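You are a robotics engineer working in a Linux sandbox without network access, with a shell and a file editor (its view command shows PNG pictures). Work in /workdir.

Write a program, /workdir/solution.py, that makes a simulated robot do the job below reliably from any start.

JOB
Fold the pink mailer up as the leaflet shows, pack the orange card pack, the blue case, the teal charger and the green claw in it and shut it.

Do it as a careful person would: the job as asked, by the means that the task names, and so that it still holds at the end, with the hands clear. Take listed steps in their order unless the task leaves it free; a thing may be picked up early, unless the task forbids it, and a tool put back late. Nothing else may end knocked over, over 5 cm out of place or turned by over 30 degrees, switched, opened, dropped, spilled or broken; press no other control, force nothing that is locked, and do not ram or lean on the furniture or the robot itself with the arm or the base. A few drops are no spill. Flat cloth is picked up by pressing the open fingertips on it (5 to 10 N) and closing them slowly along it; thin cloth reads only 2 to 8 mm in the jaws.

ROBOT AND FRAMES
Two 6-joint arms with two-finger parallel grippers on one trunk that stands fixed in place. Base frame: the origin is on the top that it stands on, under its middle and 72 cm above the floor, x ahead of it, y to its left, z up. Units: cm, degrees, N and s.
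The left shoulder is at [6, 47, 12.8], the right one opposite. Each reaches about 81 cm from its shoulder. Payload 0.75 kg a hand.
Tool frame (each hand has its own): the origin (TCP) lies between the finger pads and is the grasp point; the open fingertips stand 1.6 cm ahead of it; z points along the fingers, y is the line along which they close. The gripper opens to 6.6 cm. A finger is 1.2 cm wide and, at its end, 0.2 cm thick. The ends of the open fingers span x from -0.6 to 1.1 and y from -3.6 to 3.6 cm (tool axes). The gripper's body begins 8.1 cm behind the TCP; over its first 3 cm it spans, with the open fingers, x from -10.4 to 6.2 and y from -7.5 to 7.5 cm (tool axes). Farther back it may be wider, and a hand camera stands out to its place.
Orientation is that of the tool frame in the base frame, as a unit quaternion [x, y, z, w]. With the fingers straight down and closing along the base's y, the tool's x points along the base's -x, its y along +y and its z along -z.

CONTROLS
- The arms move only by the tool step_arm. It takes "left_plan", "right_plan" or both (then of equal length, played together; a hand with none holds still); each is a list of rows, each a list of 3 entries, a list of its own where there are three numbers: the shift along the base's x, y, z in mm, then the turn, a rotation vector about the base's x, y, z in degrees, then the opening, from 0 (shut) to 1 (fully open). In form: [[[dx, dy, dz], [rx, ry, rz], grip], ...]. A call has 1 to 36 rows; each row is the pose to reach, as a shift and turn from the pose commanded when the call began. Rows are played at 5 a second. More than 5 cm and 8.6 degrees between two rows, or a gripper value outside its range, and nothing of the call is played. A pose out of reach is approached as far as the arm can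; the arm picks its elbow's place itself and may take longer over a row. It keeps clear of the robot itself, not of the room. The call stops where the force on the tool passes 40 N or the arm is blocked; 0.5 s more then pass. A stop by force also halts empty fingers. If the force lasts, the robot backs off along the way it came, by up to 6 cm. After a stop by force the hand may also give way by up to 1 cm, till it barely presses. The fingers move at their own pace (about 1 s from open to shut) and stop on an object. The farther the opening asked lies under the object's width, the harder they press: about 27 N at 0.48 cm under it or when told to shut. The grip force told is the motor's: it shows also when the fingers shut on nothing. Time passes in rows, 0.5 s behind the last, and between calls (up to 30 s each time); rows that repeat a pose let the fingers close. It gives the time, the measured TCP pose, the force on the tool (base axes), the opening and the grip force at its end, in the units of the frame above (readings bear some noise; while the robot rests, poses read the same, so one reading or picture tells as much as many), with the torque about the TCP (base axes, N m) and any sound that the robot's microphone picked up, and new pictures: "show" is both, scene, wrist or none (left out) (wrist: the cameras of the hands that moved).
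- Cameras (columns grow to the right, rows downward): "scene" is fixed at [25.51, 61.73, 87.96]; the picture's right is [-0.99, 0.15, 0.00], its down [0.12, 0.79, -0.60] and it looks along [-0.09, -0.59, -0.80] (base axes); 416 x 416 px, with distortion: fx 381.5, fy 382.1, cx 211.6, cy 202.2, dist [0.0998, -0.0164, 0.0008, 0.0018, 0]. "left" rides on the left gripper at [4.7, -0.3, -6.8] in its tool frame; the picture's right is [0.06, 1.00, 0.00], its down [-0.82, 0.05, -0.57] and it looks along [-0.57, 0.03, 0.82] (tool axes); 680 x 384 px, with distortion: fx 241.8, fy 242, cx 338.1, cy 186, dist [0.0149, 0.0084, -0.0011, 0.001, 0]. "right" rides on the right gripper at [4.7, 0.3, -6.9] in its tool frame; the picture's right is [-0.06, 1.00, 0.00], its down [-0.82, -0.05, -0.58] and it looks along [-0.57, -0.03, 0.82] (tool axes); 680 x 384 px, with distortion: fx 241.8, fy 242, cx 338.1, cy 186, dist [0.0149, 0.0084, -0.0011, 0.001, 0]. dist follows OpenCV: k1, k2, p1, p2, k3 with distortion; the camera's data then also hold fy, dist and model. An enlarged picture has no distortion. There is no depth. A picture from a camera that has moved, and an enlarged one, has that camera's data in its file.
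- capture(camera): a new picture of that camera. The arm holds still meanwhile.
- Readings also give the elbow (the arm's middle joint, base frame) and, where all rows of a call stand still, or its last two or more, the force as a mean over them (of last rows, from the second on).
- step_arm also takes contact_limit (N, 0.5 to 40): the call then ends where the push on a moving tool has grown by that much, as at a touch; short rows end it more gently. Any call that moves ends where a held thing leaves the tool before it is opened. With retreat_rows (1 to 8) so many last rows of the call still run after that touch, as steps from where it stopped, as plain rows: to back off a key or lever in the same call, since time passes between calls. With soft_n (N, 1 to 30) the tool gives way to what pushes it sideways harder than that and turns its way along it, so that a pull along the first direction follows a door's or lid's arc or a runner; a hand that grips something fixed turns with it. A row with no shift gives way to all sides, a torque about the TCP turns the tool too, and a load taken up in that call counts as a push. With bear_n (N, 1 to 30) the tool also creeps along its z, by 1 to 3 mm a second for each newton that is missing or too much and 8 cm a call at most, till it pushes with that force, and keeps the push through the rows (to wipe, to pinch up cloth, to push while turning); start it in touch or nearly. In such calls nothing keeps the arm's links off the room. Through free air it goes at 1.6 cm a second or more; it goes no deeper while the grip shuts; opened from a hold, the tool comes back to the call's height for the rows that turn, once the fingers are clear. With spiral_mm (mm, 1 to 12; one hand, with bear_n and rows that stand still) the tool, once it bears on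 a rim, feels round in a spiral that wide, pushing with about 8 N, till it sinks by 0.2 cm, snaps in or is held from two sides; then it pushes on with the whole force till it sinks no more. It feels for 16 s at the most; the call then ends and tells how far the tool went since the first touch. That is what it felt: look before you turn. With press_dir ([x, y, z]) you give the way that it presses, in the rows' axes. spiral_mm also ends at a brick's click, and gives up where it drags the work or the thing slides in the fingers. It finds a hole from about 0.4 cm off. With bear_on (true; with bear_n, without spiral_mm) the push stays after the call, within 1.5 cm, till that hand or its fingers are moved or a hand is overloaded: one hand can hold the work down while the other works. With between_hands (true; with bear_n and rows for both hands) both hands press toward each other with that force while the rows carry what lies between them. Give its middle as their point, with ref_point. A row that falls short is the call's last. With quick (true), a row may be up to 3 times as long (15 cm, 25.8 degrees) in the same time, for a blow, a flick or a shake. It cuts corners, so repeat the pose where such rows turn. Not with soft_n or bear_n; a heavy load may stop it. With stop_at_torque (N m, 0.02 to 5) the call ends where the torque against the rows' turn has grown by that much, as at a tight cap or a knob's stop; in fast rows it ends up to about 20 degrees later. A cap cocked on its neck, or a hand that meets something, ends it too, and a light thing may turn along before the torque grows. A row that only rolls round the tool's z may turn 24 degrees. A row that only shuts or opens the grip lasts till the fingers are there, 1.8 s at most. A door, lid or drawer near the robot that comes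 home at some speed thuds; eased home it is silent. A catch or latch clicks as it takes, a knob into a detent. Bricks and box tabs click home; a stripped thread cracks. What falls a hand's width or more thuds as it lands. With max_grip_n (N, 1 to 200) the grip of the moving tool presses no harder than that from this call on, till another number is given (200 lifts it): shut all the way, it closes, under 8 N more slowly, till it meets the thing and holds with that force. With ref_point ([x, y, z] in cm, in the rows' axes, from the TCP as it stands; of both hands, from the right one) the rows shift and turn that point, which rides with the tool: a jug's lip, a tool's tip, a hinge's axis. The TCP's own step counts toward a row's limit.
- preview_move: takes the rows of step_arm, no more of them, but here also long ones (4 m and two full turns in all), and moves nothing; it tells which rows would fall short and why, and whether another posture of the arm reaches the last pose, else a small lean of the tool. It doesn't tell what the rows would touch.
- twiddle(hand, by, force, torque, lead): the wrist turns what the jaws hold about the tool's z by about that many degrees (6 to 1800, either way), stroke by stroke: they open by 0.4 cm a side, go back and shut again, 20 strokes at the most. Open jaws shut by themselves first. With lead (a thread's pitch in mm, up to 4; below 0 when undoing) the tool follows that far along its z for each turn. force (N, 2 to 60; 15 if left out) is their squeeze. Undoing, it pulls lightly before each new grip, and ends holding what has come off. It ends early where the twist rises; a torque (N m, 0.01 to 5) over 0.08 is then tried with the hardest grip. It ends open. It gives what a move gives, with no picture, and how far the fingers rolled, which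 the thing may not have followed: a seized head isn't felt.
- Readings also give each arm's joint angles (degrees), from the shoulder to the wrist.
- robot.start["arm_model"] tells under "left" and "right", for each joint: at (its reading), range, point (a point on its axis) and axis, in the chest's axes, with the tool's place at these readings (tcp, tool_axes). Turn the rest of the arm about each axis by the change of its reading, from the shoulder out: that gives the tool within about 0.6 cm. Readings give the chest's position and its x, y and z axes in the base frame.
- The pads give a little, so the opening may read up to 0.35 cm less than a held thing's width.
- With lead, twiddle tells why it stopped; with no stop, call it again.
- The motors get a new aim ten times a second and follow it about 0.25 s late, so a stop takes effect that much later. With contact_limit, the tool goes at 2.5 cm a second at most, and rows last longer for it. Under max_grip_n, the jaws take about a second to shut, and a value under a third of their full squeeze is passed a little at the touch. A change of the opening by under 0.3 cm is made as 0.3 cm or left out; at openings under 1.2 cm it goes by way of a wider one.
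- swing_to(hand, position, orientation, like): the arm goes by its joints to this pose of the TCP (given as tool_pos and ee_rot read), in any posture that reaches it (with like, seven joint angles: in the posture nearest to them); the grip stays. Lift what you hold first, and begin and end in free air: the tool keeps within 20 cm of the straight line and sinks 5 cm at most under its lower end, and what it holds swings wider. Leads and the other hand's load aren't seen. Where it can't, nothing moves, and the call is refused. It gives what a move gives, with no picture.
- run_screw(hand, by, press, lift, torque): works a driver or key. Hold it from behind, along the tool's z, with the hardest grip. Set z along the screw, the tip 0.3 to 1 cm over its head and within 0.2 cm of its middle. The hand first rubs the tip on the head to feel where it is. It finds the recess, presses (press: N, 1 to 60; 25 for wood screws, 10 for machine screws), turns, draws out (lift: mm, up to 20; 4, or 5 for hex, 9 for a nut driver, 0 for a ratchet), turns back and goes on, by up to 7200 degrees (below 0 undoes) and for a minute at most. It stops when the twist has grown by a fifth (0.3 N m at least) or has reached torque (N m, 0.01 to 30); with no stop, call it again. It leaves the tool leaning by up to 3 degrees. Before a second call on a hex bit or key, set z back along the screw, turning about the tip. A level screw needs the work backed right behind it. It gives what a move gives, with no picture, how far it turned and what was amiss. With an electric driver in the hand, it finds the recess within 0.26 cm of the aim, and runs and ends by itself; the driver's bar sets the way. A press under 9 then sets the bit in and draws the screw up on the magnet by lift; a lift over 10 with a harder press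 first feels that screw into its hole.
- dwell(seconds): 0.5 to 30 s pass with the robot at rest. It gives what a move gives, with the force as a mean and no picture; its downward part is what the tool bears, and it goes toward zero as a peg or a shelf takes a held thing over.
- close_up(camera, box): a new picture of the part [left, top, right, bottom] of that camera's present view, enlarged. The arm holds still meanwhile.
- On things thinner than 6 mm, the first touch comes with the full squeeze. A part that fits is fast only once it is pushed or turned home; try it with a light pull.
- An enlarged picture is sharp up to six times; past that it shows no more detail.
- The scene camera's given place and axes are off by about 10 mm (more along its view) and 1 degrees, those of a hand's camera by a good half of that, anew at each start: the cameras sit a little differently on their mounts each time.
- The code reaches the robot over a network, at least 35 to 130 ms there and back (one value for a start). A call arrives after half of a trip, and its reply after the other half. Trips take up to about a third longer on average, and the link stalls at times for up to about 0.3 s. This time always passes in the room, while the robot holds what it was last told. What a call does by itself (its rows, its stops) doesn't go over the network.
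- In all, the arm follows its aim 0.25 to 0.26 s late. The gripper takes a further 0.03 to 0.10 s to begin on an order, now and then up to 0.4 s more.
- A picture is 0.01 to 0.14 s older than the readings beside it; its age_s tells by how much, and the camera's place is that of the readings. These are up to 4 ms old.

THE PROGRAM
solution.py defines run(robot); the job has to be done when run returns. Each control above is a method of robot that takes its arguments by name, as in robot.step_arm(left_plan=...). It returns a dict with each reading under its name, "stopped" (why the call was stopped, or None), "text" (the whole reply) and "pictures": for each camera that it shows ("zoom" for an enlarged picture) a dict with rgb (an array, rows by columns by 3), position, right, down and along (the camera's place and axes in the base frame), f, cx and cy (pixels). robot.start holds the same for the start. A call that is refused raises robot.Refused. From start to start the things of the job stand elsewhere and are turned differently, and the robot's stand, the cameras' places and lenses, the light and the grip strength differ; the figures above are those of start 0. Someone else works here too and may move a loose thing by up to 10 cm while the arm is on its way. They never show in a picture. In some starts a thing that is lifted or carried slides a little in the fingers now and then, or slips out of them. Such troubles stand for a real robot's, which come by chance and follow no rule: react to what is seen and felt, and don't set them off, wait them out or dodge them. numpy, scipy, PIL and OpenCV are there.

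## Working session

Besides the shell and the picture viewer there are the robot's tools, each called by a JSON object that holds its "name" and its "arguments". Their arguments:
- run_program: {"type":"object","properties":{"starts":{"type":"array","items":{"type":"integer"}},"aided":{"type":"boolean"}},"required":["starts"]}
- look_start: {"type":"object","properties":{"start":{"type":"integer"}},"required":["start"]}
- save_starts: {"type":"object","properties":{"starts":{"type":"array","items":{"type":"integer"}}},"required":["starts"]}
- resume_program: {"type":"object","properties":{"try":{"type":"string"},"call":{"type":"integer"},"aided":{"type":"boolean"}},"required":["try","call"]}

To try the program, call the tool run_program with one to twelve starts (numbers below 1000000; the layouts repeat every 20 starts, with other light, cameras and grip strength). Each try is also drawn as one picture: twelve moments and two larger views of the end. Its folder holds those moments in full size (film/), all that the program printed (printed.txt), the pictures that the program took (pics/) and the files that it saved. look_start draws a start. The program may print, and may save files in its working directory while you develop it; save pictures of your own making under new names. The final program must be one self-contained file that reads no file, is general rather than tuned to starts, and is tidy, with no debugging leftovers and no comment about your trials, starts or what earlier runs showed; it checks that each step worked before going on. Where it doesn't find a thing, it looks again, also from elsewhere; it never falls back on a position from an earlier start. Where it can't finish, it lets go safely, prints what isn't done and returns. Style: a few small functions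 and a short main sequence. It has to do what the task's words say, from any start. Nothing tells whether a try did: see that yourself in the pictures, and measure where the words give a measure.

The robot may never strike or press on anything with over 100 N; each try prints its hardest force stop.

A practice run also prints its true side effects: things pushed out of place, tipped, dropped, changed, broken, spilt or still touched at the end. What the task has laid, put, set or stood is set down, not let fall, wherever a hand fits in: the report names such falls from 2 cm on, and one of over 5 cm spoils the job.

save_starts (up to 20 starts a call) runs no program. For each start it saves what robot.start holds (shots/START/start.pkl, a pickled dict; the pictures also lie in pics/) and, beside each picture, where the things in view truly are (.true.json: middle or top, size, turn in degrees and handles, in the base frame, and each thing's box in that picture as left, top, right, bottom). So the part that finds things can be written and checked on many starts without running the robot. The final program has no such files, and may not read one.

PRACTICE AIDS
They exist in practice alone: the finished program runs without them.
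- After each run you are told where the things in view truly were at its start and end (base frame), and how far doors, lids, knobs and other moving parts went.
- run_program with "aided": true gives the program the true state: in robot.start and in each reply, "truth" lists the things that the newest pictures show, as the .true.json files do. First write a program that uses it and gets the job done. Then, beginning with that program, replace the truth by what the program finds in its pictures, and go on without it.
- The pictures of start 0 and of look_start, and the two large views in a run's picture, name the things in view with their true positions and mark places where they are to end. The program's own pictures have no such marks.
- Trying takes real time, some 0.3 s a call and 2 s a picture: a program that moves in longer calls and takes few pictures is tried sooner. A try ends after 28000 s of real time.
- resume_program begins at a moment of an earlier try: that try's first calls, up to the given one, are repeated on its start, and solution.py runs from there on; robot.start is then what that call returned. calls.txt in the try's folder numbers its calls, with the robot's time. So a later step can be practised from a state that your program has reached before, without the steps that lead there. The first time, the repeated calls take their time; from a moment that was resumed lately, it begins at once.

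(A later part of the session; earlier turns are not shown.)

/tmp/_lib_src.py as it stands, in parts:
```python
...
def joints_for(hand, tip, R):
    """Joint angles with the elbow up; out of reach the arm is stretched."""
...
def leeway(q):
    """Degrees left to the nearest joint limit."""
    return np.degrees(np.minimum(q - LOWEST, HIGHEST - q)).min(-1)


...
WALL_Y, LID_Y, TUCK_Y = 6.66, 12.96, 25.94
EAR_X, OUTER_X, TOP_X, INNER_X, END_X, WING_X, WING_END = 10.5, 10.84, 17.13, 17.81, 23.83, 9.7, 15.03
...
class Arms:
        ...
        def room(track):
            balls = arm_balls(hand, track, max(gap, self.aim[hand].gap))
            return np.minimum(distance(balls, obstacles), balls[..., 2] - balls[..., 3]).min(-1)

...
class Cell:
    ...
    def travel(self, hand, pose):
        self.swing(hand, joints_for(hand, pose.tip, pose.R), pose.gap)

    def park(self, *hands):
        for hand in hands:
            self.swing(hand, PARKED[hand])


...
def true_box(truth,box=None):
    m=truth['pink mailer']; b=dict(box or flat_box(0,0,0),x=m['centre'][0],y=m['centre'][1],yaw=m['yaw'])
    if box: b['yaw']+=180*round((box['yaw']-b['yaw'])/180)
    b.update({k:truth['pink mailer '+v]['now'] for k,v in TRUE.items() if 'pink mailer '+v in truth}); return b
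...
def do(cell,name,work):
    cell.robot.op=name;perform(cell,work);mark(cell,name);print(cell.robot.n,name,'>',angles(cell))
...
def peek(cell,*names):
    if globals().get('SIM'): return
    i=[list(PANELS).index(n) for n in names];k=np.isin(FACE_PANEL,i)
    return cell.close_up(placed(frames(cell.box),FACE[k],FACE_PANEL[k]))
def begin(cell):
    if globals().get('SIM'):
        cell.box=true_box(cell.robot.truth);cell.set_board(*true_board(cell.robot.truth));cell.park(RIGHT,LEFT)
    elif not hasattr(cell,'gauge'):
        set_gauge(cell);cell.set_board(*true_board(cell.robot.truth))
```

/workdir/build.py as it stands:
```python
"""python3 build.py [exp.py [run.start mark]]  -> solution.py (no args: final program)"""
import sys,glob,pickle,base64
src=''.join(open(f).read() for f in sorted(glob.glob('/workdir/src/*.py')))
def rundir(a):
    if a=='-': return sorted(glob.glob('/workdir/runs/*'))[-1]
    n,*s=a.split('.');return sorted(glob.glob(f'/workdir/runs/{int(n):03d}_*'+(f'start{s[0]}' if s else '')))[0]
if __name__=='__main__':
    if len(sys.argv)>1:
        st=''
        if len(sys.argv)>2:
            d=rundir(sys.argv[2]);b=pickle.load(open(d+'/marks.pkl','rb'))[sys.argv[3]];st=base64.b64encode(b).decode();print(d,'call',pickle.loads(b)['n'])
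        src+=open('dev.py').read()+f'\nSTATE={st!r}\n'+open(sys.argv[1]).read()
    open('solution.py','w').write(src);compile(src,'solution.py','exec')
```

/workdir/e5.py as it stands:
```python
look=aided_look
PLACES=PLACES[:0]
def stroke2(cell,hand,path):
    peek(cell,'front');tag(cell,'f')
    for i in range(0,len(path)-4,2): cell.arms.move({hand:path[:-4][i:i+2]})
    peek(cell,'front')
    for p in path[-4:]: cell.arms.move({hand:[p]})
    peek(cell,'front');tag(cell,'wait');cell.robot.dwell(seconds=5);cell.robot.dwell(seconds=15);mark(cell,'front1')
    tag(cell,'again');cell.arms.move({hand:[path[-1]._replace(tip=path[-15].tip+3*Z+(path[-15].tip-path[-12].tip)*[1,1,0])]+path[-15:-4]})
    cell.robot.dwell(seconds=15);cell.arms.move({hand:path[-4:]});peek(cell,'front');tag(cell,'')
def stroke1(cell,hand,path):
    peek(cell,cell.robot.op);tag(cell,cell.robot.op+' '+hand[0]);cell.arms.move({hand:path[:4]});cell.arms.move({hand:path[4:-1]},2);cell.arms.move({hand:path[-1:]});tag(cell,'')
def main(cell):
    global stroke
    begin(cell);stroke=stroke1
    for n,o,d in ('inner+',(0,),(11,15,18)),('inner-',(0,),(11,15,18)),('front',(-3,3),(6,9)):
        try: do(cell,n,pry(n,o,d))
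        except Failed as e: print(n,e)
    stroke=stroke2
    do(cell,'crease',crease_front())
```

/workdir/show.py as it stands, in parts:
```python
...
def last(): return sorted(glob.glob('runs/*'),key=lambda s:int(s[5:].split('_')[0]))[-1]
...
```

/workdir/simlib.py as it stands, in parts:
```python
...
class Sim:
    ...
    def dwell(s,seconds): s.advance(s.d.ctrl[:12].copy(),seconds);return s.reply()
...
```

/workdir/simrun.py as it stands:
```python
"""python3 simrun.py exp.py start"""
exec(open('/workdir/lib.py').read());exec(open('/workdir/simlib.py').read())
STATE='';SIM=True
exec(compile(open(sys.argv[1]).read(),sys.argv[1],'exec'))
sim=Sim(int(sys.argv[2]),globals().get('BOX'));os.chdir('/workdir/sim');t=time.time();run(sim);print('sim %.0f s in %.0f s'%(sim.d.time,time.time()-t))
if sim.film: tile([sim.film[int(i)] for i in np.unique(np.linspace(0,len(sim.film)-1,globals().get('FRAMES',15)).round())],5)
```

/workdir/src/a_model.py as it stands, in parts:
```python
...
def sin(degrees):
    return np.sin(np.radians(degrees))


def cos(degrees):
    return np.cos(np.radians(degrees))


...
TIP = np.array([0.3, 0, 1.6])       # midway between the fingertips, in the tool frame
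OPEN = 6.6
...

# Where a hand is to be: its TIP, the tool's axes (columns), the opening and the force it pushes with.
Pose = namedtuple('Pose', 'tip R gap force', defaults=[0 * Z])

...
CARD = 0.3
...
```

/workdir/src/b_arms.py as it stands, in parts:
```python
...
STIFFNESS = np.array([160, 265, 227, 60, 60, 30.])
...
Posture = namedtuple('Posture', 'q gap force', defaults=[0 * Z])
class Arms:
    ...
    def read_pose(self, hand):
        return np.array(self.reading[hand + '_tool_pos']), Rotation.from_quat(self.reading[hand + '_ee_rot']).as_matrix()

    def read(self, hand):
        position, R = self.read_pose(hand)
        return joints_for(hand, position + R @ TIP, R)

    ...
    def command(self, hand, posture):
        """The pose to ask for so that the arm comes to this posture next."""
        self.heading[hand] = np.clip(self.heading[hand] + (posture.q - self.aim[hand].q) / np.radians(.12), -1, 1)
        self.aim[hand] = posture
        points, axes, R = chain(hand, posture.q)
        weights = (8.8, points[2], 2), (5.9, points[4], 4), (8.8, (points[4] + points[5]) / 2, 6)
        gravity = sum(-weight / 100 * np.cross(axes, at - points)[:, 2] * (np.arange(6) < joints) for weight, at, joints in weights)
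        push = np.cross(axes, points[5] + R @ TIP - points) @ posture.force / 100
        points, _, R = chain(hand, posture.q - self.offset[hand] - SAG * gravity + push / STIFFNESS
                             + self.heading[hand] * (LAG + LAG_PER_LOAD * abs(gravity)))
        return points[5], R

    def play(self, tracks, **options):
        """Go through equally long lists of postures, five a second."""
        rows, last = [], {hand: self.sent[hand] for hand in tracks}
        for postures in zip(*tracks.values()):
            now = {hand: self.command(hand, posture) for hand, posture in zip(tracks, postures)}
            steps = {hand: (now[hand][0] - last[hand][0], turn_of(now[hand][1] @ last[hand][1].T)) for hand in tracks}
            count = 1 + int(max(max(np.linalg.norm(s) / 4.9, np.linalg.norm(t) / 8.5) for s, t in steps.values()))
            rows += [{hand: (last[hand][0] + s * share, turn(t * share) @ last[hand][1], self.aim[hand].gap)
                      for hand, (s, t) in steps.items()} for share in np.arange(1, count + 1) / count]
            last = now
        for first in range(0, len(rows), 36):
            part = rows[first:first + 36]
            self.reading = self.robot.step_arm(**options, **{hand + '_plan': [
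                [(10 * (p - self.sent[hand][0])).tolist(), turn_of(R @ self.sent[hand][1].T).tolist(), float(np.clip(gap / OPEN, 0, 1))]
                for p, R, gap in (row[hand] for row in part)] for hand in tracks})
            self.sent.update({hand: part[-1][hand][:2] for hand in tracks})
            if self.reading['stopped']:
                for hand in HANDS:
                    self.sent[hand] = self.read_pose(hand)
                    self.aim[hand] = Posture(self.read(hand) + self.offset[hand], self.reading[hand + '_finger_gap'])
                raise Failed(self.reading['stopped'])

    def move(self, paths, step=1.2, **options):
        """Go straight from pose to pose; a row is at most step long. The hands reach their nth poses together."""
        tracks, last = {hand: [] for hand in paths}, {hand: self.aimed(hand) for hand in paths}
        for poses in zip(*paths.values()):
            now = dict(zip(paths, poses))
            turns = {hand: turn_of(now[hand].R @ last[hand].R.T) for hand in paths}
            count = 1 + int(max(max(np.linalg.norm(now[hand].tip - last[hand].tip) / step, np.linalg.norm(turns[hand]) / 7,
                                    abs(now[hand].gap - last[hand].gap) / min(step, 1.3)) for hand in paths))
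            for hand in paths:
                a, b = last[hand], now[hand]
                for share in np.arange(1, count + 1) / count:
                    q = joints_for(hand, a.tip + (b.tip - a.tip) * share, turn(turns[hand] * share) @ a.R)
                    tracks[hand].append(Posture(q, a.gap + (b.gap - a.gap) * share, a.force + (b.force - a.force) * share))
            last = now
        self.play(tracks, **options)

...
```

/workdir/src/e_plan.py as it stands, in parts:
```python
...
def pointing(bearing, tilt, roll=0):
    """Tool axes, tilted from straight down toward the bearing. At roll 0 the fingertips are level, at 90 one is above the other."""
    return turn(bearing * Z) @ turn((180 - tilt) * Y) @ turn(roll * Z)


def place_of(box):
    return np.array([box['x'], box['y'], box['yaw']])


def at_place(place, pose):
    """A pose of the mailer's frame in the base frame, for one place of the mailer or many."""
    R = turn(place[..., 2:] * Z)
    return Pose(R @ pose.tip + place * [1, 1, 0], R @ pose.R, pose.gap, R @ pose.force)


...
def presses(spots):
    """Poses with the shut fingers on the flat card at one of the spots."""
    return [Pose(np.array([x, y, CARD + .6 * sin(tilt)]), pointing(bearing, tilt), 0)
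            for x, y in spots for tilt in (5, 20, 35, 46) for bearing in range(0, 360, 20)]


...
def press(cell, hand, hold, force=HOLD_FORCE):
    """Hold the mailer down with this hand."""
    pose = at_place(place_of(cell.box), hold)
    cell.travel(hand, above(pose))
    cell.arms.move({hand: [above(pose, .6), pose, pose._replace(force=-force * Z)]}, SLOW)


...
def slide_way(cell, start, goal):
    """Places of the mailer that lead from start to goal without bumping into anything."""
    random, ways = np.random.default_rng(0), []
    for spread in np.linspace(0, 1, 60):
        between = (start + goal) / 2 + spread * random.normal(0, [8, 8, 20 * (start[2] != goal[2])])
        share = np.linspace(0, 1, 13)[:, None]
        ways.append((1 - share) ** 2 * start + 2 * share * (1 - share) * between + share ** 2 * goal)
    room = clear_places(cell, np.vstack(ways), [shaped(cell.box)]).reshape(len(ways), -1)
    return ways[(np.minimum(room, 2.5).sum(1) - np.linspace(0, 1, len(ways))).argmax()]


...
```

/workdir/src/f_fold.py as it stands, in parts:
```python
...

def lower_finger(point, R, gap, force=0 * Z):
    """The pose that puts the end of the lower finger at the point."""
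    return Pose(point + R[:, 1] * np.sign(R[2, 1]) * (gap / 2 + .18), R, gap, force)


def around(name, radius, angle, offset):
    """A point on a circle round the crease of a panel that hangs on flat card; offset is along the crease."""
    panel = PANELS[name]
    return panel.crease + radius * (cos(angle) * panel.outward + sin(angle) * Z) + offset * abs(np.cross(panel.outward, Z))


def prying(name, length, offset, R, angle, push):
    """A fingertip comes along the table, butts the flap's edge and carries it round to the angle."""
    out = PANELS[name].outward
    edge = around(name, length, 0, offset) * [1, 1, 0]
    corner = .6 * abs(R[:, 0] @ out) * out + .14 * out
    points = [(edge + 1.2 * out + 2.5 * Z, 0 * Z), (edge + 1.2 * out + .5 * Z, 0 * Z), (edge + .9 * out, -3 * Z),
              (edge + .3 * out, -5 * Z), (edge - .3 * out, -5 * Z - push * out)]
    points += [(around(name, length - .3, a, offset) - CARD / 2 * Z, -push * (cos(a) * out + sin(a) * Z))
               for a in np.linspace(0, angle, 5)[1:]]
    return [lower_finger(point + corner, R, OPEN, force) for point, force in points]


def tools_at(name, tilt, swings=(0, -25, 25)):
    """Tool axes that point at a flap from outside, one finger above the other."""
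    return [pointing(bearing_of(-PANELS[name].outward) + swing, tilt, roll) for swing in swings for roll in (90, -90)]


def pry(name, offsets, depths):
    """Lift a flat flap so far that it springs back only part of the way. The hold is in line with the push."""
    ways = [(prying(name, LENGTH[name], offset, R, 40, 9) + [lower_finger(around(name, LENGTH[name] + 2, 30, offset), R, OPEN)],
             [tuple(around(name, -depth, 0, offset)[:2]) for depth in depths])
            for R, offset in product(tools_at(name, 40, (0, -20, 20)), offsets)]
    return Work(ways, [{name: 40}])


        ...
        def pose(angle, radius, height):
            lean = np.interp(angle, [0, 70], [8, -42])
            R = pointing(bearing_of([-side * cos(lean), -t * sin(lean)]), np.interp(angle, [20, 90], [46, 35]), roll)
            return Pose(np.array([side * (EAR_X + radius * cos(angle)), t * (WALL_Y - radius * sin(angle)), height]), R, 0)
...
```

{"name": "resume_program", "arguments": {"try": "018_start10", "call": 169, "aided": true}}

```text
start 10: the program ran to its end; ended at 394 s after 47 calls; force stops 1, the hardest at 40 N; side effects: none; picture: runs/019_start10/film.png
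truly, at the start (base frame, cm): pink mailer middle [20.0, -2.3, 0.2], turned 107.0 degrees; orange card pack middle [7.5, 32.5, 1.6], turned 94.0 degrees; pink mailer inside top [19.6, -2.4, 0.3], turned 107.0 degrees; blue case middle [16.1, 32.9, 1.6], turned 84.0 degrees; teal charger middle [30.9, 32.7, 1.7], turned 170.0 degrees; green claw middle [23.5, 32.0, 2.4], turned 98.0 degrees; small work board middle [19.0, 32.5, 0.3], turned 90.0 degrees; pink mailer left inner wall middle [26.0, -22.3, 0.2], turned to 0.0 degrees (shut 90.0, open 0.0); pink mailer left wall top middle [25.0, -19.0, 0.2], turned to 0.0 degrees (shut 90.0, open 0.0); pink mailer right inner wall middle [13.9, 17.7, 0.2], turned to 0.0 degrees (shut 90.0, open 0.0); pink mailer left outer wall middle [24.0, -15.7, 0.2], turned to 0.0 degrees (shut 90.0, open 0.0); pink mailer right front ear middle [25.3, 13.4, 0.2], turned to -0.0 degrees (shut 90.0, open 0.0); pink mailer left front ear middle [33.1, -12.4, 0.2], turned to -0.0 degrees (shut 90.0, open 0.0); pink mailer right wall top middle [14.9, 14.4, 0.2], turned to 0.0 degrees (shut 90.0, open 0.0); pink mailer left back ear middle [14.6, -18.0, 0.2], turned to 0.0 degrees (shut 90.0, open 0.0); pink mailer right outer wall middle [15.9, 11.1, 0.2], turned to 0.0 degrees (shut 90.0, open 0.0)
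truly, at the end (base frame, cm): pink mailer middle [24.1, -2.5, 0.2], turned 108.0 degrees; orange card pack middle [7.5, 32.5, 1.6], turned 94.0 degrees; pink mailer inside top [23.7, -2.6, 0.3], turned 108.0 degrees; blue case middle [16.1, 32.9, 1.6], turned 84.0 degrees; teal charger middle [30.9, 32.7, 1.7], turned 170.0 degrees; green claw middle [23.5, 32.0, 2.4], turned 98.0 degrees; pink mailer left outer wall middle [28.3, -15.9, 0.2], turned to 0.1 degrees (shut 90.0, open 0.0); pink mailer left back ear middle [18.9, -18.3, 0.2], turned to 0.0 degrees (shut 90.0, open 0.0); pink mailer back wall middle [14.7, -5.5, 0.2], turned to 0.0 degrees (shut 90.0, open 0.0); pink mailer left wall top middle [29.3, -19.2, 0.2], turned to -0.1 degrees (shut 90.0, open 0.0); pink mailer front wall middle [33.4, 0.4, 0.4], turned to 4.3 degrees (shut 90.0, open 0.0); pink mailer left front ear middle [37.3, -12.5, 0.4], turned to -0.0 degrees (shut 90.0, open 0.0); pink mailer left inner wall middle [30.4, -22.5, 0.2], turned to 0.1 degrees (shut 90.0, open 0.0); pink mailer right front ear middle [29.2, 13.3, 0.4], turned to 0.0 degrees (shut 90.0, open 0.0); pink mailer left lid wing middle [9.0, -19.9, 0.2], turned to 0.0 degrees (shut 90.0, open 0.0); pink mailer lid middle [5.5, -8.4, 0.2], turned to -0.0 degrees (shut 90.0, open 0.0)
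truly, parts that move: pink mailer left inner wall turns from 90 (shut) to 0 (open) degrees: 0 at the start, 0 to 0.1 on the way, 0.1 at the end; pink mailer left wall top turns from 90 (shut) to 0 (open) degrees: 0 at the start, -0.1 to 0 on the way, -0.1 at the end; pink mailer right inner wall turns from 90 (shut) to 0 (open) degrees: 0 at the start, 0 to 0.1 on the way, 0.1 at the end; pink mailer left outer wall turns from 90 (shut) to 0 (open) degrees: 0 at the start, 0 to 0.3 on the way, 0.1 at the end; pink mailer right front ear turns from 90 (shut) to 0 (open) degrees: -0 at the start, -0 to -0 on the way, 0 at the end; pink mailer left front ear turns from 90 (shut) to 0 (open) degrees: -0 at the start, -0 to -0 on the way, -0 at the end; pink mailer right wall top turns from 90 (shut) to 0 (open) degrees: 0 at the start, -0.1 to 0 on the way, -0.1 at the end; pink mailer left back ear turns from 90 (shut) to 0 (open) degrees: 0 at the start, 0 to 0 on the way, 0 at the end
inner+ no place on the table suits this step
inner- stopped in row 5 (right hand): the force on the tool passed its limit at 40 N (the readings are from after the stop); the commanded pose is now the measured one
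187 front > front:5 x:24 y:-2 yaw:108
216 crease > front:4 x:24 y:-2 yaw:108
```

```bash
cd /workdir; python3 sh.py - lrt | cut -c1-200
```

```text
176 inner- r stopped in row 5 (right hand): the force on the tool passed its limit  |l 0.5 0.1 0.3 e 0.1 0.0 -0.1 F -1 -1 3 g0.0|r -21.6 0.0 2.3 e -0.6 -0.0 0.1 F 2 3 1 g6.5 fr3 M24.2 -2.5 107
177 inner- r  |l 44.4 -22.1 24.6 e -0.6 -0.0 1.2 F -4 -9 4 g6.6|r -21.7 0.0 2.3 e -0.1 0.0 -0.0 F 1 0 -0 g6.6 fr3 M24.2 -2.5 107
178 inner- r  |l 44.6 -21.9 24.6 e -0.4 0.1 1.1 F -3 -6 1 g6.6|r 3.0 2.3 3.9 e -0.2 -0.1 0.6 F -13 10 -1 g0.0 fr3 M24.2 -2.5 107
179 inner- r  |l 44.6 -21.9 24.5 e -0.4 0.2 1.1 F -2 -5 2 g6.6|r 3.0 2.4 0.3 e -0.2 -0.0 -0.0 F 10 -6 17 g0.0 fr3 M24.2 -2.5 107
181 inner- r  |l 2.1 -11.7 6.1 e -0.2 0.2 1.3 F 14 8 1 g6.6|r 3.0 2.4 0.3 e -0.2 -0.0 -0.0 F 7 -4 16 g0.0 fr3 M24.2 -2.5 107
183 front l  |l 2.4 -10.4 2.9 e 0.1 0.0 0.7 F -14 -19 -3 g6.6|r 3.0 2.4 0.4 e -0.2 0.0 0.0 F 4 -3 18 g0.0 fr5 M24.1 -2.5 107
184 front l  |l 2.0 -7.7 6.5 e -0.2 1.4 0.5 F -16 -7 -4 g6.6|r 3.0 2.4 0.4 e -0.2 0.1 0.0 F 5 -3 15 g0.0 fr5 M24.1 -2.5 108
185 front l  |l 1.7 -11.6 7.8 e -0.4 -0.2 1.3 F 14 9 -1 g6.6|r 3.0 2.4 0.4 e -0.2 0.1 0.0 F 5 -3 15 g0.0 fr5 M24.1 -2.5 108
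193 f  |l 2.8 -11.1 3.1 e -0.3 -0.0 0.8 F -2 -2 4 g6.6|r -6.2 3.4 0.6 e -0.4 -0.2 -0.0 F 0 1 13 g0.0 fr5 M24.1 -2.5 108
194 f  |l 2.9 -10.4 2.9 e -0.2 -0.5 0.7 F -14 -11 -2 g6.6|r -6.2 3.4 0.6 e -0.4 -0.2 -0.0 F 0 0 12 g0.0 fr4 M24.1 -2.5 108
195 f  |l 2.7 -9.7 4.9 e -0.5 0.0 1.2 F -1 -1 -6 g6.6|r -6.2 3.4 0.6 e -0.4 -0.2 -0.0 F 1 -0 13 g0.0 fr4 M24.1 -2.5 108
196 f  |l 2.7 -9.1 6.2 e -0.4 0.1 1.2 F -14 -9 -3 g6.6|r -6.2 3.4 0.6 e -0.4 -0.2 -0.0 F 0 -1 12 g0.0 fr4 M24.1 -2.5 108
197 f  |l 2.7 -6.6 7.9 e -0.5 0.1 1.1 F -11 -7 -4 g6.6|r -6.2 3.4 0.6 e -0.4 -0.2 -0.0 F 0 0 12 g0.0 fr4 M24.1 -2.5 108
198 f  |l 2.8 -4.2 8.6 e -0.5 0.1 1.2 F -15 -8 -1 g6.6|r -6.2 3.4 0.6 e -0.4 -0.2 -0.0 F -0 -0 12 g0.0 fr4 M24.1 -2.5 108
199 f  |l 2.8 -1.9 7.9 e -0.5 -0.1 1.2 F -14 -6 -2 g6.6|r -6.2 3.4 0.6 e -0.4 -0.2 -0.0 F 1 0 12 g0.0 fr4 M24.1 -2.5 108
200 f  |l 2.9 -0.0 6.3 e -0.4 0.1 1.2 F -2 -2 4 g6.6|r -6.2 3.4 0.6 e -0.4 -0.2 -0.0 F 1 -0 12 g0.0 fr4 M24.1 -2.5 108
201 f  |l 2.8 0.6 4.0 e -0.5 0.0 1.1 F -1 -2 4 g6.6|r -6.2 3.4 0.6 e -0.4 -0.2 -0.0 F 1 -1 12 g0.0 fr4 M24.1 -2.5 108
202 f  |l 3.0 0.6 3.5 e -0.3 0.1 0.7 F 4 2 2 g6.6|r -6.2 3.4 0.6 e -0.4 -0.2 -0.0 F 0 -1 11 g0.0 fr4 M24.1 -2.5 108
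204 f  |l 2.8 0.2 6.2 e -0.5 -0.1 1.4 F 1 1 -7 g6.6|r -6.2 3.4 0.6 e -0.4 -0.2 -0.0 F 0 0 13 g0.0 fr4 M24.1 -2.5 108
205 f  |l 2.8 -1.0 8.2 e -0.5 -0.1 1.3 F -0 1 -6 g6.6|r -6.2 3.4 0.6 e -0.4 -0.2 -0.0 F 0 0 13 g0.0 fr4 M24.1 -2.5 108
206 f  |l 2.7 -3.0 10.1 e -0.5 -0.1 1.3 F 1 1 -7 g6.6|r -6.2 3.4 0.6 e -0.4 -0.2 -0.0 F 1 -0 12 g0.0 fr4 M24.1 -2.5 108
207 f  |l 2.6 -4.9 12.8 e -0.6 -0.1 1.5 F 4 3 -6 g6.6|r -6.2 3.4 0.6 e -0.4 -0.2 -0.0 F -1 -0 13 g0.0 fr4 M24.1 -2.5 108
209 wait  |l 2.6 -5.0 13.2 e -0.6 -0.2 1.8 F 2 1 -3 g6.6|r -6.2 3.4 0.6 e -0.4 -0.2 -0.0 F 1 -0 13 g0.0 fr4 M24.1 -2.5 108
210 wait  |l 2.6 -5.1 13.4 e -0.6 -0.3 2.1 F -1 -0 -1 g6.6|r -6.2 3.4 0.6 e -0.5 -0.2 -0.0 F 0 -0 13 g0.0 fr4 M24.1 -2.5 108
211 again  |l 3.1 0.6 3.5 e -0.2 0.1 0.6 F 2 0 4 g6.6|r -6.2 3.4 0.6 e -0.5 -0.2 -0.0 F 1 -0 13 g0.0 fr4 M24.1 -2.5 108
212 again  |l 3.2 0.7 3.2 e -0.1 0.2 0.3 F 3 1 3 g6.6|r -6.2 3.4 0.6 e -0.4 -0.2 -0.0 F 0 -1 12 g0.0 fr4 M24.1 -2.5 108
213 again  |l 2.7 -5.0 12.7 e -0.5 -0.1 1.3 F 3 2 -5 g6.6|r -6.2 3.4 0.6 e -0.4 -0.2 -0.0 F 1 1 13 g0.0 fr4 M24.1 -2.5 108
```

```bash
cd /workdir
python3 - <<'E'
s=open('src/b_arms.py').read()
s=s.replace('''        self.heading[hand] = np.clip(self.heading[hand] + (posture.q - self.aim[hand].q) / np.radians(.12), -1, 1)
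        self.aim[hand] = posture
        points, axes, R''','''        points, axes, R''')
s=s.replace('''        push = np.cross(axes, points[5] + R @ TIP - points) @ posture.force / 100
''','''        push = np.cross(axes, points[5] + R @ TIP - points) @ posture.force / 100 / STIFFNESS
        self.heading[hand] = np.clip(self.heading[hand] + (posture.q - self.aim[hand].q + push / 2) / np.radians(.12), -1, 1)
        self.aim[hand] = posture
''').replace("+ push / STIFFNESS\n","+ push\n")
s=s.replace('''                    self.sent[hand] = self.read_pose(hand)
                    self.aim[hand] = Posture(self.read(hand) + self.offset[hand], self.reading[hand + '_finger_gap'])
''','''                    self.aim[hand] = Posture(self.read(hand) + self.offset[hand], self.aim[hand].gap)
                    self.heading[hand] = np.zeros(6)
                    self.sent[hand] = self.command(hand, self.aim[hand])
''')
s=s.replace("np.linalg.norm(now[hand].tip - last[hand].tip) / step,","np.linalg.norm(now[hand].tip - last[hand].tip) / now[hand].step,")
s=s.replace("abs(now[hand].gap - last[hand].gap) / min(step, 1.3))","abs(now[hand].gap - last[hand].gap) / 1.3)")
s=s.replace("def move(self, paths, step=1.2, **options):","def move(self, paths, **options):").replace("Go straight from pose to pose; a row is at most step long. The","Go straight from pose to pose. The")
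open('src/b_arms.py','w').write(s)
s=open('src/a_model.py').read()
s=s.replace('''the opening and the force it pushes with.
Pose = namedtuple('Pose', 'tip R gap force', defaults=[0 * Z])''','''the opening, the force it pushes with,
# and how far it moves in one row on the way there.
CREEP, SLOW, STEADY, BRISK = .2, .5, 1.2, 2
Pose = namedtuple('Pose', 'tip R gap force step', defaults=[0 * Z, STEADY])''')
open('src/a_model.py','w').write(s)
s=open('src/e_plan.py').read()
s=s.replace("R @ pose.R, pose.gap, R @ pose.force)","R @ pose.R, pose.gap, R @ pose.force, pose.step)")
s=s.replace("pointing(bearing, tilt), 0)\n","pointing(bearing, tilt), 0, step=SLOW)\n").replace("pose._replace(force=-force * Z)]}, SLOW)","pose._replace(force=-force * Z)]})")
open('src/e_plan.py','w').write(s)
s=open('src/f_fold.py').read()
s=s.replace("def lower_finger(point, R, gap, force=0 * Z):","def lower_finger(point, R, gap, *how):").replace("(gap / 2 + .18), R, gap, force)","(gap / 2 + .18), R, gap, *how)")
a=s.index("    points = [(edge + 1.2");b=s.index('def tools_at(')
s=s[:a]+'''    points = [(edge + .7 * out + 2.5 * Z,), (edge + .7 * out + .6 * Z,), (edge + .5 * out, -2 * Z, CREEP),
              (edge, -3 * Z - 3 * out, CREEP), (edge - .2 * out, -2 * Z - push * out, CREEP)]
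    points += [(around(name, length - .2 - a / 100, a, offset) - CARD / 2 * Z, -push * (cos(a) * out + sin(a) * Z))
               for a in np.linspace(0, angle, 5)[1:]]
    return [lower_finger(point + corner, R, OPEN, *how) for point, *how in points]


'''+s[b:]
open('src/f_fold.py','w').write(s)
s=open('e5.py').read()
s=s.replace("PLACES=PLACES[:0]\n","").replace("path[4:-1]},2)","path[4:-1]})")
a=s.index("    for n,o,d");b=s.index("    stroke=stroke2")
s=s[:a]+'''    for k in range(3):
        do(cell,'front',pry('front',(-3,3),(6,9)))
        if cell.box['front']>3: break
    else: return
'''+s[b:]
open('e5.py','w').write(s)
E
python3 simrun.py e5.py 10;python3 build.py e5.py 16.10 cal
```

```text
   plan [ 24.  -2. 107.] left [11] hold [3.   2.34] [-0.26 -0.22 -0.94] 1.2s
18 front > front:12 x:24 yaw:106
   plan [ 23.51  -1.06 105.82] left [11] hold [-6.   3.4] [ 0.1  -0.56 -0.82] 1.5s
41 crease > front:76 x:23 yaw:108
sim 97 s in 21 s
/workdir/runs/016_start10 call 81
```

{"name": "resume_program", "arguments": {"try": "016_start10", "call": 81, "aided": true}}

```text
start 10: the program ran to its end; ended at 369 s after 93 calls; force stops 0; side effects: none; picture: runs/020_start10/film.png
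truly, at the start (base frame, cm): pink mailer middle [20.0, -2.3, 0.2], turned 107.0 degrees; orange card pack middle [7.5, 32.5, 1.6], turned 94.0 degrees; pink mailer inside top [19.6, -2.4, 0.3], turned 107.0 degrees; blue case middle [16.1, 32.9, 1.6], turned 84.0 degrees; teal charger middle [30.9, 32.7, 1.7], turned 170.0 degrees; green claw middle [23.5, 32.0, 2.4], turned 98.0 degrees; small work board middle [19.0, 32.5, 0.3], turned 90.0 degrees; pink mailer left inner wall middle [26.0, -22.3, 0.2], turned to 0.0 degrees (shut 90.0, open 0.0); pink mailer left wall top middle [25.0, -19.0, 0.2], turned to 0.0 degrees (shut 90.0, open 0.0); pink mailer right inner wall middle [13.9, 17.7, 0.2], turned to 0.0 degrees (shut 90.0, open 0.0); pink mailer left outer wall middle [24.0, -15.7, 0.2], turned to 0.0 degrees (shut 90.0, open 0.0); pink mailer right front ear middle [25.3, 13.4, 0.2], turned to -0.0 degrees (shut 90.0, open 0.0); pink mailer left front ear middle [33.1, -12.4, 0.2], turned to -0.0 degrees (shut 90.0, open 0.0); pink mailer right wall top middle [14.9, 14.4, 0.2], turned to 0.0 degrees (shut 90.0, open 0.0); pink mailer left back ear middle [14.6, -18.0, 0.2], turned to 0.0 degrees (shut 90.0, open 0.0); pink mailer right outer wall middle [15.9, 11.1, 0.2], turned to 0.0 degrees (shut 90.0, open 0.0)
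truly, at the end (base frame, cm): pink mailer middle [24.4, -2.5, 0.2], turned 107.0 degrees; orange card pack middle [7.5, 32.5, 1.6], turned 94.0 degrees; pink mailer inside top [24.1, -2.6, 0.3], turned 107.0 degrees; blue case middle [16.1, 32.9, 1.6], turned 84.0 degrees; teal charger middle [30.9, 32.7, 1.7], turned 170.0 degrees; green claw middle [23.5, 32.0, 2.4], turned 98.0 degrees; pink mailer left outer wall middle [28.6, -15.9, 0.2], turned to 0.0 degrees (shut 90.0, open 0.0); pink mailer front wall middle [30.5, -0.6, 3.3], turned to 96.4 degrees (shut 90.0, open 0.0); pink mailer back wall middle [15.1, -5.5, 0.2], turned to 0.0 degrees (shut 90.0, open 0.0); pink mailer left back ear middle [19.3, -18.3, 0.2], turned to 0.1 degrees (shut 90.0, open 0.0); pink mailer left wall top middle [29.7, -19.2, 0.2], turned to -0.1 degrees (shut 90.0, open 0.0); pink mailer left front ear middle [36.2, -12.1, 3.4], turned to -44.5 degrees (shut 90.0, open 0.0); pink mailer right front ear middle [28.7, 12.0, 3.4], turned to -44.5 degrees (shut 90.0, open 0.0); pink mailer left inner wall middle [30.7, -22.5, 0.2], turned to 0.1 degrees (shut 90.0, open 0.0); pink mailer left lid wing middle [9.4, -19.9, 0.2], turned to 0.0 degrees (shut 90.0, open 0.0); pink mailer right outer wall middle [20.3, 10.8, 0.2], turned to 0.0 degrees (shut 90.0, open 0.0)
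truly, parts that move: pink mailer left inner wall turns from 90 (shut) to 0 (open) degrees: 0 at the start, 0 to 0.1 on the way, 0.1 at the end; pink mailer left wall top turns from 90 (shut) to 0 (open) degrees: 0 at the start, -0.1 to 0 on the way, -0.1 at the end; pink mailer right inner wall turns from 90 (shut) to 0 (open) degrees: 0 at the start, 0 to 0.1 on the way, 0 at the end; pink mailer left outer wall turns from 90 (shut) to 0 (open) degrees: 0 at the start, 0 to 0.1 on the way, 0 at the end; pink mailer right front ear turns from 90 (shut) to 0 (open) degrees: -0 at the start, -78 to -0 on the way, -44.5 at the end; pink mailer left front ear turns from 90 (shut) to 0 (open) degrees: -0 at the start, -78 to -0 on the way, -44.5 at the end; pink mailer right wall top turns from 90 (shut) to 0 (open) degrees: 0 at the start, -0.1 to 0 on the way, -0 at the end; pink mailer left back ear turns from 90 (shut) to 0 (open) degrees: 0 at the start, 0 to 0.1 on the way, 0.1 at the end
135 front > front:3 x:25 y:-2 yaw:107
145 front > front:15 x:25 y:-2 yaw:107
174 crease > front:96 front ear+:-44 front ear-:-44 x:24 y:-2 yaw:107
```

```bash
cd /workdir; python3 sh.py - rta 84 88 | cut -c1-200; python3 sh.py - lt | cut -c1-200
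```

```text
84   |r 0.6 0.4 3.7 e 0.3 0.2 0.4 F -8 5 1 g0.0  M20.0 -2.3 107
85   |r 0.4 0.4 0.3 e 0.1 0.2 -0.0 F 8 -4 15 g0.0  M20.0 -2.3 107
86   |r -2.5 -0.4 0.3 e -3.5 -0.4 -0.0 F -14 8 8 g0.0  M24.3 -2.9 106
87   |r -2.0 -0.3 0.4 e -0.5 -0.2 0.0 F -14 8 7 g0.0  M23.5 -0.5 107
88   |r -1.7 -0.1 3.3 e -0.0 0.0 -0.0 F -1 1 -8 g0.0  M23.4 -0.4 107
131 front l  |l 2.5 -10.4 2.2 e 0.2 0.0 -0.1 F -13 -18 0 g6.6  M25.0 -2.4 106
132 front l  |l 2.2 -7.6 5.2 e 0.3 1.4 -0.7 F -17 -9 -3 g6.6 fr3 M24.7 -2.3 107
133 front l  |l 1.9 -11.6 6.7 e 0.0 -0.2 0.2 F 14 10 -0 g6.6 fr3 M24.7 -2.3 107
141 front l  |l 2.3 -9.7 2.2 e 0.1 0.8 -0.1 F -7 -9 -2 g6.6 fr9 M24.7 -2.4 107
142 front l  |l 2.6 -8.1 4.8 e 0.4 0.7 -1.1 F -18 -13 -6 g6.6 fr39 M24.6 -2.4 107
143 front l  |l 2.1 -11.4 6.5 e -0.0 -0.0 0.0 F 14 10 -1 g6.6 fr15 M24.6 -2.4 107
151 f  |l 3.4 -10.8 2.1 e 0.2 -0.2 -0.1 F 5 -0 8 g6.5 fr15 M24.6 -2.5 107
152 f  |l 3.5 -10.7 2.1 e 0.2 -0.7 -0.1 F -13 -11 0 g6.6 fr15 M24.6 -2.5 107
153 f  |l 3.4 -9.8 3.4 e 0.2 -0.1 -0.2 F -9 -6 -7 g6.6 fr19 M24.6 -2.5 107
154 f  |l 3.5 -9.3 4.6 e 0.2 -0.3 -0.3 F -16 -11 -6 g6.6 fr30 M24.6 -2.5 107
155 f  |l 3.5 -7.7 6.4 e 0.3 -1.0 -0.4 F -14 -15 -4 g6.6 fr52 M24.5 -2.4 107
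156 f  |l 3.2 -5.3 7.4 e 0.1 -0.9 0.0 F -12 -12 -1 g6.6 fr80 M24.5 -2.4 108
157 f  |l 3.1 -2.6 7.2 e -0.0 -0.6 0.4 F -14 -9 2 g6.6 fr110 M24.5 -2.4 108
158 f  |l 3.0 -0.7 5.8 e -0.2 -0.4 0.7 F -0 -3 11 g6.5 fr136 fe+-2 fe--2 M24.5 -2.4 108
159 f  |l 2.8 -0.4 5.0 e -0.4 -0.9 2.2 F 2 -8 26 g6.5 fr145 fe+-20 fe--20 M24.5 -2.4 108
160 f  |l 2.8 -0.2 4.7 e -0.4 -0.6 1.8 F 8 -2 22 g6.4 fr150 fe+-37 fe--37 M24.5 -2.4 108
162 f  |l 3.0 -0.4 5.3 e -0.2 -0.5 0.4 F -2 -2 -6 g6.6 fr143 fe+-23 fe--23 M24.5 -2.4 108
163 f  |l 3.2 -1.3 7.0 e 0.0 -0.3 0.1 F -0 -2 -7 g6.6 fr122 fe+-21 fe--21 M24.5 -2.4 108
164 f  |l 3.1 -3.1 8.8 e 0.0 -0.1 -0.0 F 4 2 -4 g6.6 fr80 fe+-21 fe--21 M24.5 -2.4 108
165 f  |l 3.2 -5.0 11.5 e 0.1 -0.1 0.1 F 8 6 -3 g6.6 fr79 fe+-21 fe--21 M24.5 -2.4 108
167 wait  |l 3.1 -5.1 11.6 e 0.0 -0.1 0.3 F 5 4 -2 g6.6 fr79 fe+-21 fe--21 M24.5 -2.4 108
168 wait  |l 3.1 -5.2 11.7 e -0.0 -0.2 0.4 F 2 1 -1 g6.6 fr79 fe+-21 fe--21 M24.5 -2.4 108
169 again  |l 3.1 0.3 4.3 e -0.1 -0.1 1.5 F 6 -2 21 g6.4 fr156 fe+-58 fe--58 M24.5 -2.4 108
170 again  |l 3.2 0.4 3.9 e -0.1 0.1 1.1 F 5 -1 20 g6.4 fr161 fe+-78 fe--78 M24.5 -2.5 108
171 again  |l 3.1 -5.1 11.8 e -0.1 -0.1 0.5 F 10 5 -4 g6.6 fr96 fe+-44 fe--44 M24.5 -2.5 108
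```

```bash
cd /workdir
python3 - <<'E'
s=open('src/e_plan.py').read()
s=s.replace("return ways[(np.minimum(room, 2.5).sum(1) - np.linspace(0, 1, len(ways))).argmax()]","return ways[(np.minimum(room.min(1), 1.5) - np.linspace(0, .5, len(ways))).argmax()]")
open('src/e_plan.py','w').write(s)
E
cat > e6.py <<'E'
look=aided_look
def main(cell):
    begin(cell);h=LEFT
    def P(e,gap,up=0,r=3.6):
        return at_place(place_of(cell.box),Pose(np.array([EAR_X+r*cos(e),-WALL_Y+r*sin(e),3.9+up]),pointing(e+180,0),gap))
    cell.park(RIGHT)
    now=lambda n='front ear+':true_box(cell.robot.truth,cell.box)[n]
    print([leeway(joints_for(h,*P(e,0)[:2])) for e in(-44,60,150)])
    cell.travel(h,P(now(),3,4));peek(cell,'front ear+')
    for top,wait in (40,0),(100,0),(100,0),(100,5),(100,15),(100,30),(100,60),(80,30),(125,0),(125,30),(145,0),(40,0):
        e=now()
        cell.arms.move({h:[P(e,3,4),P(e,3),P(e,0),P(e,0),P(e,0)]+[P(a,0) for a in np.linspace(e,top,8)]})
        a=now()
        while wait>0: cell.robot.dwell(seconds=min(wait,30));wait-=30
        b=now();w=now('front');back=top-.35*top if top>e else top+15
        cell.arms.move({h:[P((top+back)/2,0),P(back,0),P(back,4),P(back,4),P(back,4,4)]})
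        print('%.0f: from %.1f to %.1f %.1f (wall %.0f) rest %.1f wall %.1f'%(cell.arms.reading['clock'],e,a,b,w,now(),now('front')))
        t=true_box(cell.robot.truth,cell.box);cell.box.update(x=t['x']+cell.gauge[1][0],y=t['y']+cell.gauge[1][1],yaw=t['yaw'])
E
python3 build.py e6.py 20 crease
```

```text
/workdir/runs/020_start10 call 174
```

{"name": "resume_program", "arguments": {"try": "020_start10", "call": 174, "aided": true}}

```text
start 10: the program ran to its end; ended at 675 s after 34 calls; force stops 0; side effects: none; picture: runs/021_start10/film.png
truly, at the start (base frame, cm): pink mailer middle [20.0, -2.3, 0.2], turned 107.0 degrees; orange card pack middle [7.5, 32.5, 1.6], turned 94.0 degrees; pink mailer inside top [19.6, -2.4, 0.3], turned 107.0 degrees; blue case middle [16.1, 32.9, 1.6], turned 84.0 degrees; teal charger middle [30.9, 32.7, 1.7], turned 170.0 degrees; green claw middle [23.5, 32.0, 2.4], turned 98.0 degrees; small work board middle [19.0, 32.5, 0.3], turned 90.0 degrees; pink mailer left inner wall middle [26.0, -22.3, 0.2], turned to 0.0 degrees (shut 90.0, open 0.0); pink mailer left wall top middle [25.0, -19.0, 0.2], turned to 0.0 degrees (shut 90.0, open 0.0); pink mailer right inner wall middle [13.9, 17.7, 0.2], turned to 0.0 degrees (shut 90.0, open 0.0); pink mailer left outer wall middle [24.0, -15.7, 0.2], turned to 0.0 degrees (shut 90.0, open 0.0); pink mailer right front ear middle [25.3, 13.4, 0.2], turned to -0.0 degrees (shut 90.0, open 0.0); pink mailer left front ear middle [33.1, -12.4, 0.2], turned to -0.0 degrees (shut 90.0, open 0.0); pink mailer right wall top middle [14.9, 14.4, 0.2], turned to 0.0 degrees (shut 90.0, open 0.0); pink mailer left back ear middle [14.6, -18.0, 0.2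], turned to 0.0 degrees (shut 90.0, open 0.0); pink mailer right outer wall middle [15.9, 11.1, 0.2], turned to 0.0 degrees (shut 90.0, open 0.0)
truly, at the end (base frame, cm): pink mailer middle [28.0, -3.4, 0.2], turned 119.0 degrees; orange card pack middle [7.5, 32.5, 1.6], turned 94.0 degrees; pink mailer inside top [27.7, -3.5, 0.3], turned 119.0 degrees; blue case middle [16.1, 32.9, 1.6], turned 84.0 degrees; teal charger middle [30.9, 32.7, 1.7], turned 170.0 degrees; green claw middle [23.5, 32.0, 2.4], turned 98.0 degrees; pink mailer right front ear middle [25.8, 9.0, 3.2], turned to 61.6 degrees (shut 90.0, open 0.0); pink mailer right outer wall middle [21.2, 8.9, 0.2], turned to 0.0 degrees (shut 90.0, open 0.0); pink mailer right wall top middle [19.5, 11.9, 0.2], turned to -0.0 degrees (shut 90.0, open 0.0); pink mailer right inner wall middle [17.9, 14.9, 0.2], turned to -0.0 degrees (shut 90.0, open 0.0); pink mailer front wall middle [33.9, -0.1, 3.3], turned to 89.2 degrees (shut 90.0, open 0.0); pink mailer right back ear middle [13.0, 3.8, 0.2], turned to 0.1 degrees (shut 90.0, open 0.0); pink mailer back wall middle [19.4, -8.1, 0.2], turned to -0.0 degrees (shut 90.0, open 0.0); pink mailer right lid wing middle [5.0, -2.3, 0.2], turned to 0.1 degrees (shut 90.0, open 0.0); small work board middle [19.0, 32.5, 0.3], turned 90.0 degrees; pink mailer left front ear middle [41.8, -10.2, 3.1], turned to -44.1 degrees (shut 90.0, open 0.0)
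truly, parts that move: pink mailer left inner wall turns from 90 (shut) to 0 (open) degrees: 0 at the start, 0 to 0.1 on the way, 0.1 at the end; pink mailer left wall top turns from 90 (shut) to 0 (open) degrees: 0 at the start, -0.1 to 0 on the way, -0.1 at the end; pink mailer right inner wall turns from 90 (shut) to 0 (open) degrees: 0 at the start, 0 to 0.1 on the way, -0 at the end; pink mailer left outer wall turns from 90 (shut) to 0 (open) degrees: 0 at the start, 0 to 0.4 on the way, 0.1 at the end; pink mailer right front ear turns from 90 (shut) to 0 (open) degrees: -0 at the start, -78 to 143.4 on the way, 61.6 at the end; pink mailer left front ear turns from 90 (shut) to 0 (open) degrees: -0 at the start, -78 to -0 on the way, -44.1 at the end; pink mailer right wall top turns from 90 (shut) to 0 (open) degrees: 0 at the start, -0.1 to 0 on the way, -0 at the end; pink mailer left back ear turns from 90 (shut) to 0 (open) degrees: 0 at the start, 0 to 0.1 on the way, 0.1 at the end
[np.float64(48.05990530521615), np.float64(48.81516555358684), np.float64(29.99580536709221)]
387: from -44.5 to 38.8 38.8 (wall 89) rest 4.9 wall 89.0
398: from 4.9 to 95.4 95.4 (wall 90) rest 46.7 wall 90.0
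409: from 46.7 to 97.9 97.9 (wall 90) rest 50.0 wall 90.0
426: from 50.0 to 98.0 98.1 (wall 90) rest 56.6 wall 89.9
451: from 56.6 to 98.5 98.8 (wall 90) rest 57.9 wall 89.9
491: from 57.9 to 99.0 99.1 (wall 90) rest 58.2 wall 89.9
561: from 58.2 to 98.3 98.4 (wall 90) rest 58.1 wall 89.6
601: from 58.1 to 78.7 79.0 (wall 90) rest 54.2 wall 89.7
612: from 54.2 to 123.5 123.5 (wall 89) rest 64.1 wall 89.6
655: from 64.1 to 123.7 124.2 (wall 90) rest 73.8 wall 89.7
666: from 73.8 to 143.4 143.4 (wall 89) rest 78.3 wall 89.6
674: from 78.3 to 39.8 39.8 (wall 90) rest 61.6 wall 89.2
```

```bash
cd /workdir
python3 sh.py 20 rta 84 126 | awk '{print}' | grep -v 'g6.6' | cut -c1-120
```

```text
84   |r 0.6 0.4 3.7 e 0.3 0.2 0.4 F -8 5 1 g0.0  M20.0 -2.3 107
85   |r 0.4 0.4 0.3 e 0.1 0.2 -0.0 F 8 -4 15 g0.0  M20.0 -2.3 107
86   |r -2.5 -0.4 0.3 e -3.5 -0.4 -0.0 F -14 8 8 g0.0  M24.3 -2.9 106
87   |r -2.0 -0.3 0.4 e -0.5 -0.2 0.0 F -14 8 7 g0.0  M23.5 -0.5 107
88   |r -1.7 -0.1 3.3 e -0.0 0.0 -0.0 F -1 1 -8 g0.0  M23.4 -0.4 107
90   |r -1.6 -0.1 3.6 e 0.2 -0.0 0.2 F 7 -6 -4 g0.0  M23.4 -0.4 107
92   |r 0.3 0.3 3.4 e 0.1 0.2 0.1 F -13 9 0 g0.0  M23.4 -0.4 107
93   |r 0.4 0.4 0.3 e 0.2 0.3 -0.0 F 6 -4 13 g0.0  M23.4 -0.4 107
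94   |r -2.1 0.6 0.3 e -2.9 -0.8 -0.0 F -14 8 6 g0.0  M25.5 -2.4 105
95   |r -1.8 0.7 0.3 e -0.5 -0.3 -0.0 F -14 8 7 g0.0  M24.6 -0.5 105
96   |r -1.4 1.1 3.2 e -0.1 0.1 -0.2 F -1 1 -8 g0.0  M24.6 -0.4 105
98   |r -1.3 1.0 3.5 e 0.1 0.0 0.1 F 2 -1 -7 g0.0  M24.6 -0.4 105
100   |r 0.1 0.4 3.4 e -0.0 0.2 0.1 F -13 9 0 g0.0  M24.6 -0.4 105
101   |r 0.4 0.4 0.3 e 0.2 0.2 -0.0 F 11 -7 16 g0.0  M24.6 -0.4 105
102   |r -1.9 0.7 0.3 e -3.0 -1.1 -0.0 F -14 8 7 g0.0  M26.0 -2.6 103
103   |r -1.5 0.9 0.3 e -0.5 -0.5 -0.0 F -15 8 9 g0.0  M25.1 -0.8 103
104   |r -1.1 1.3 3.1 e -0.1 -0.1 -0.2 F -1 1 -7 g0.0  M25.1 -0.7 103
106   |r -1.0 1.2 3.4 e 0.0 -0.1 0.1 F 2 -2 -6 g0.0  M25.1 -0.7 103
111   |r -20.8 0.2 3.3 e 0.0 0.0 -0.0 F 1 -2 6 g0.0  M25.1 -0.7 103
112   |r -20.8 0.2 0.3 e 0.0 0.1 -0.0 F -0 -1 14 g0.0  M25.1 -0.7 103
113   |r -21.1 0.7 0.4 e -3.0 -0.4 0.0 F -9 9 11 g0.0  M26.4 -4.4 105
114   |r -20.6 0.9 0.4 e -0.5 -0.0 0.0 F -8 8 7 g0.0  M25.3 -2.5 106
115   |r -20.3 1.1 3.2 e -0.0 0.1 -0.1 F -1 0 -8 g0.0  M25.3 -2.4 106
117   |r -20.2 0.8 3.6 e 0.1 -0.1 0.2 F 1 -4 -6 g0.0  M25.3 -2.4 106
118   |r -20.2 0.8 3.6 e 0.1 -0.1 0.3 F 2 -3 -4 g0.0  M25.3 -2.4 106
126   |r 3.4 2.5 3.5 e 0.2 -0.1 -0.0 F -16 8 0 g0.0  M25.0 -2.4 106
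```

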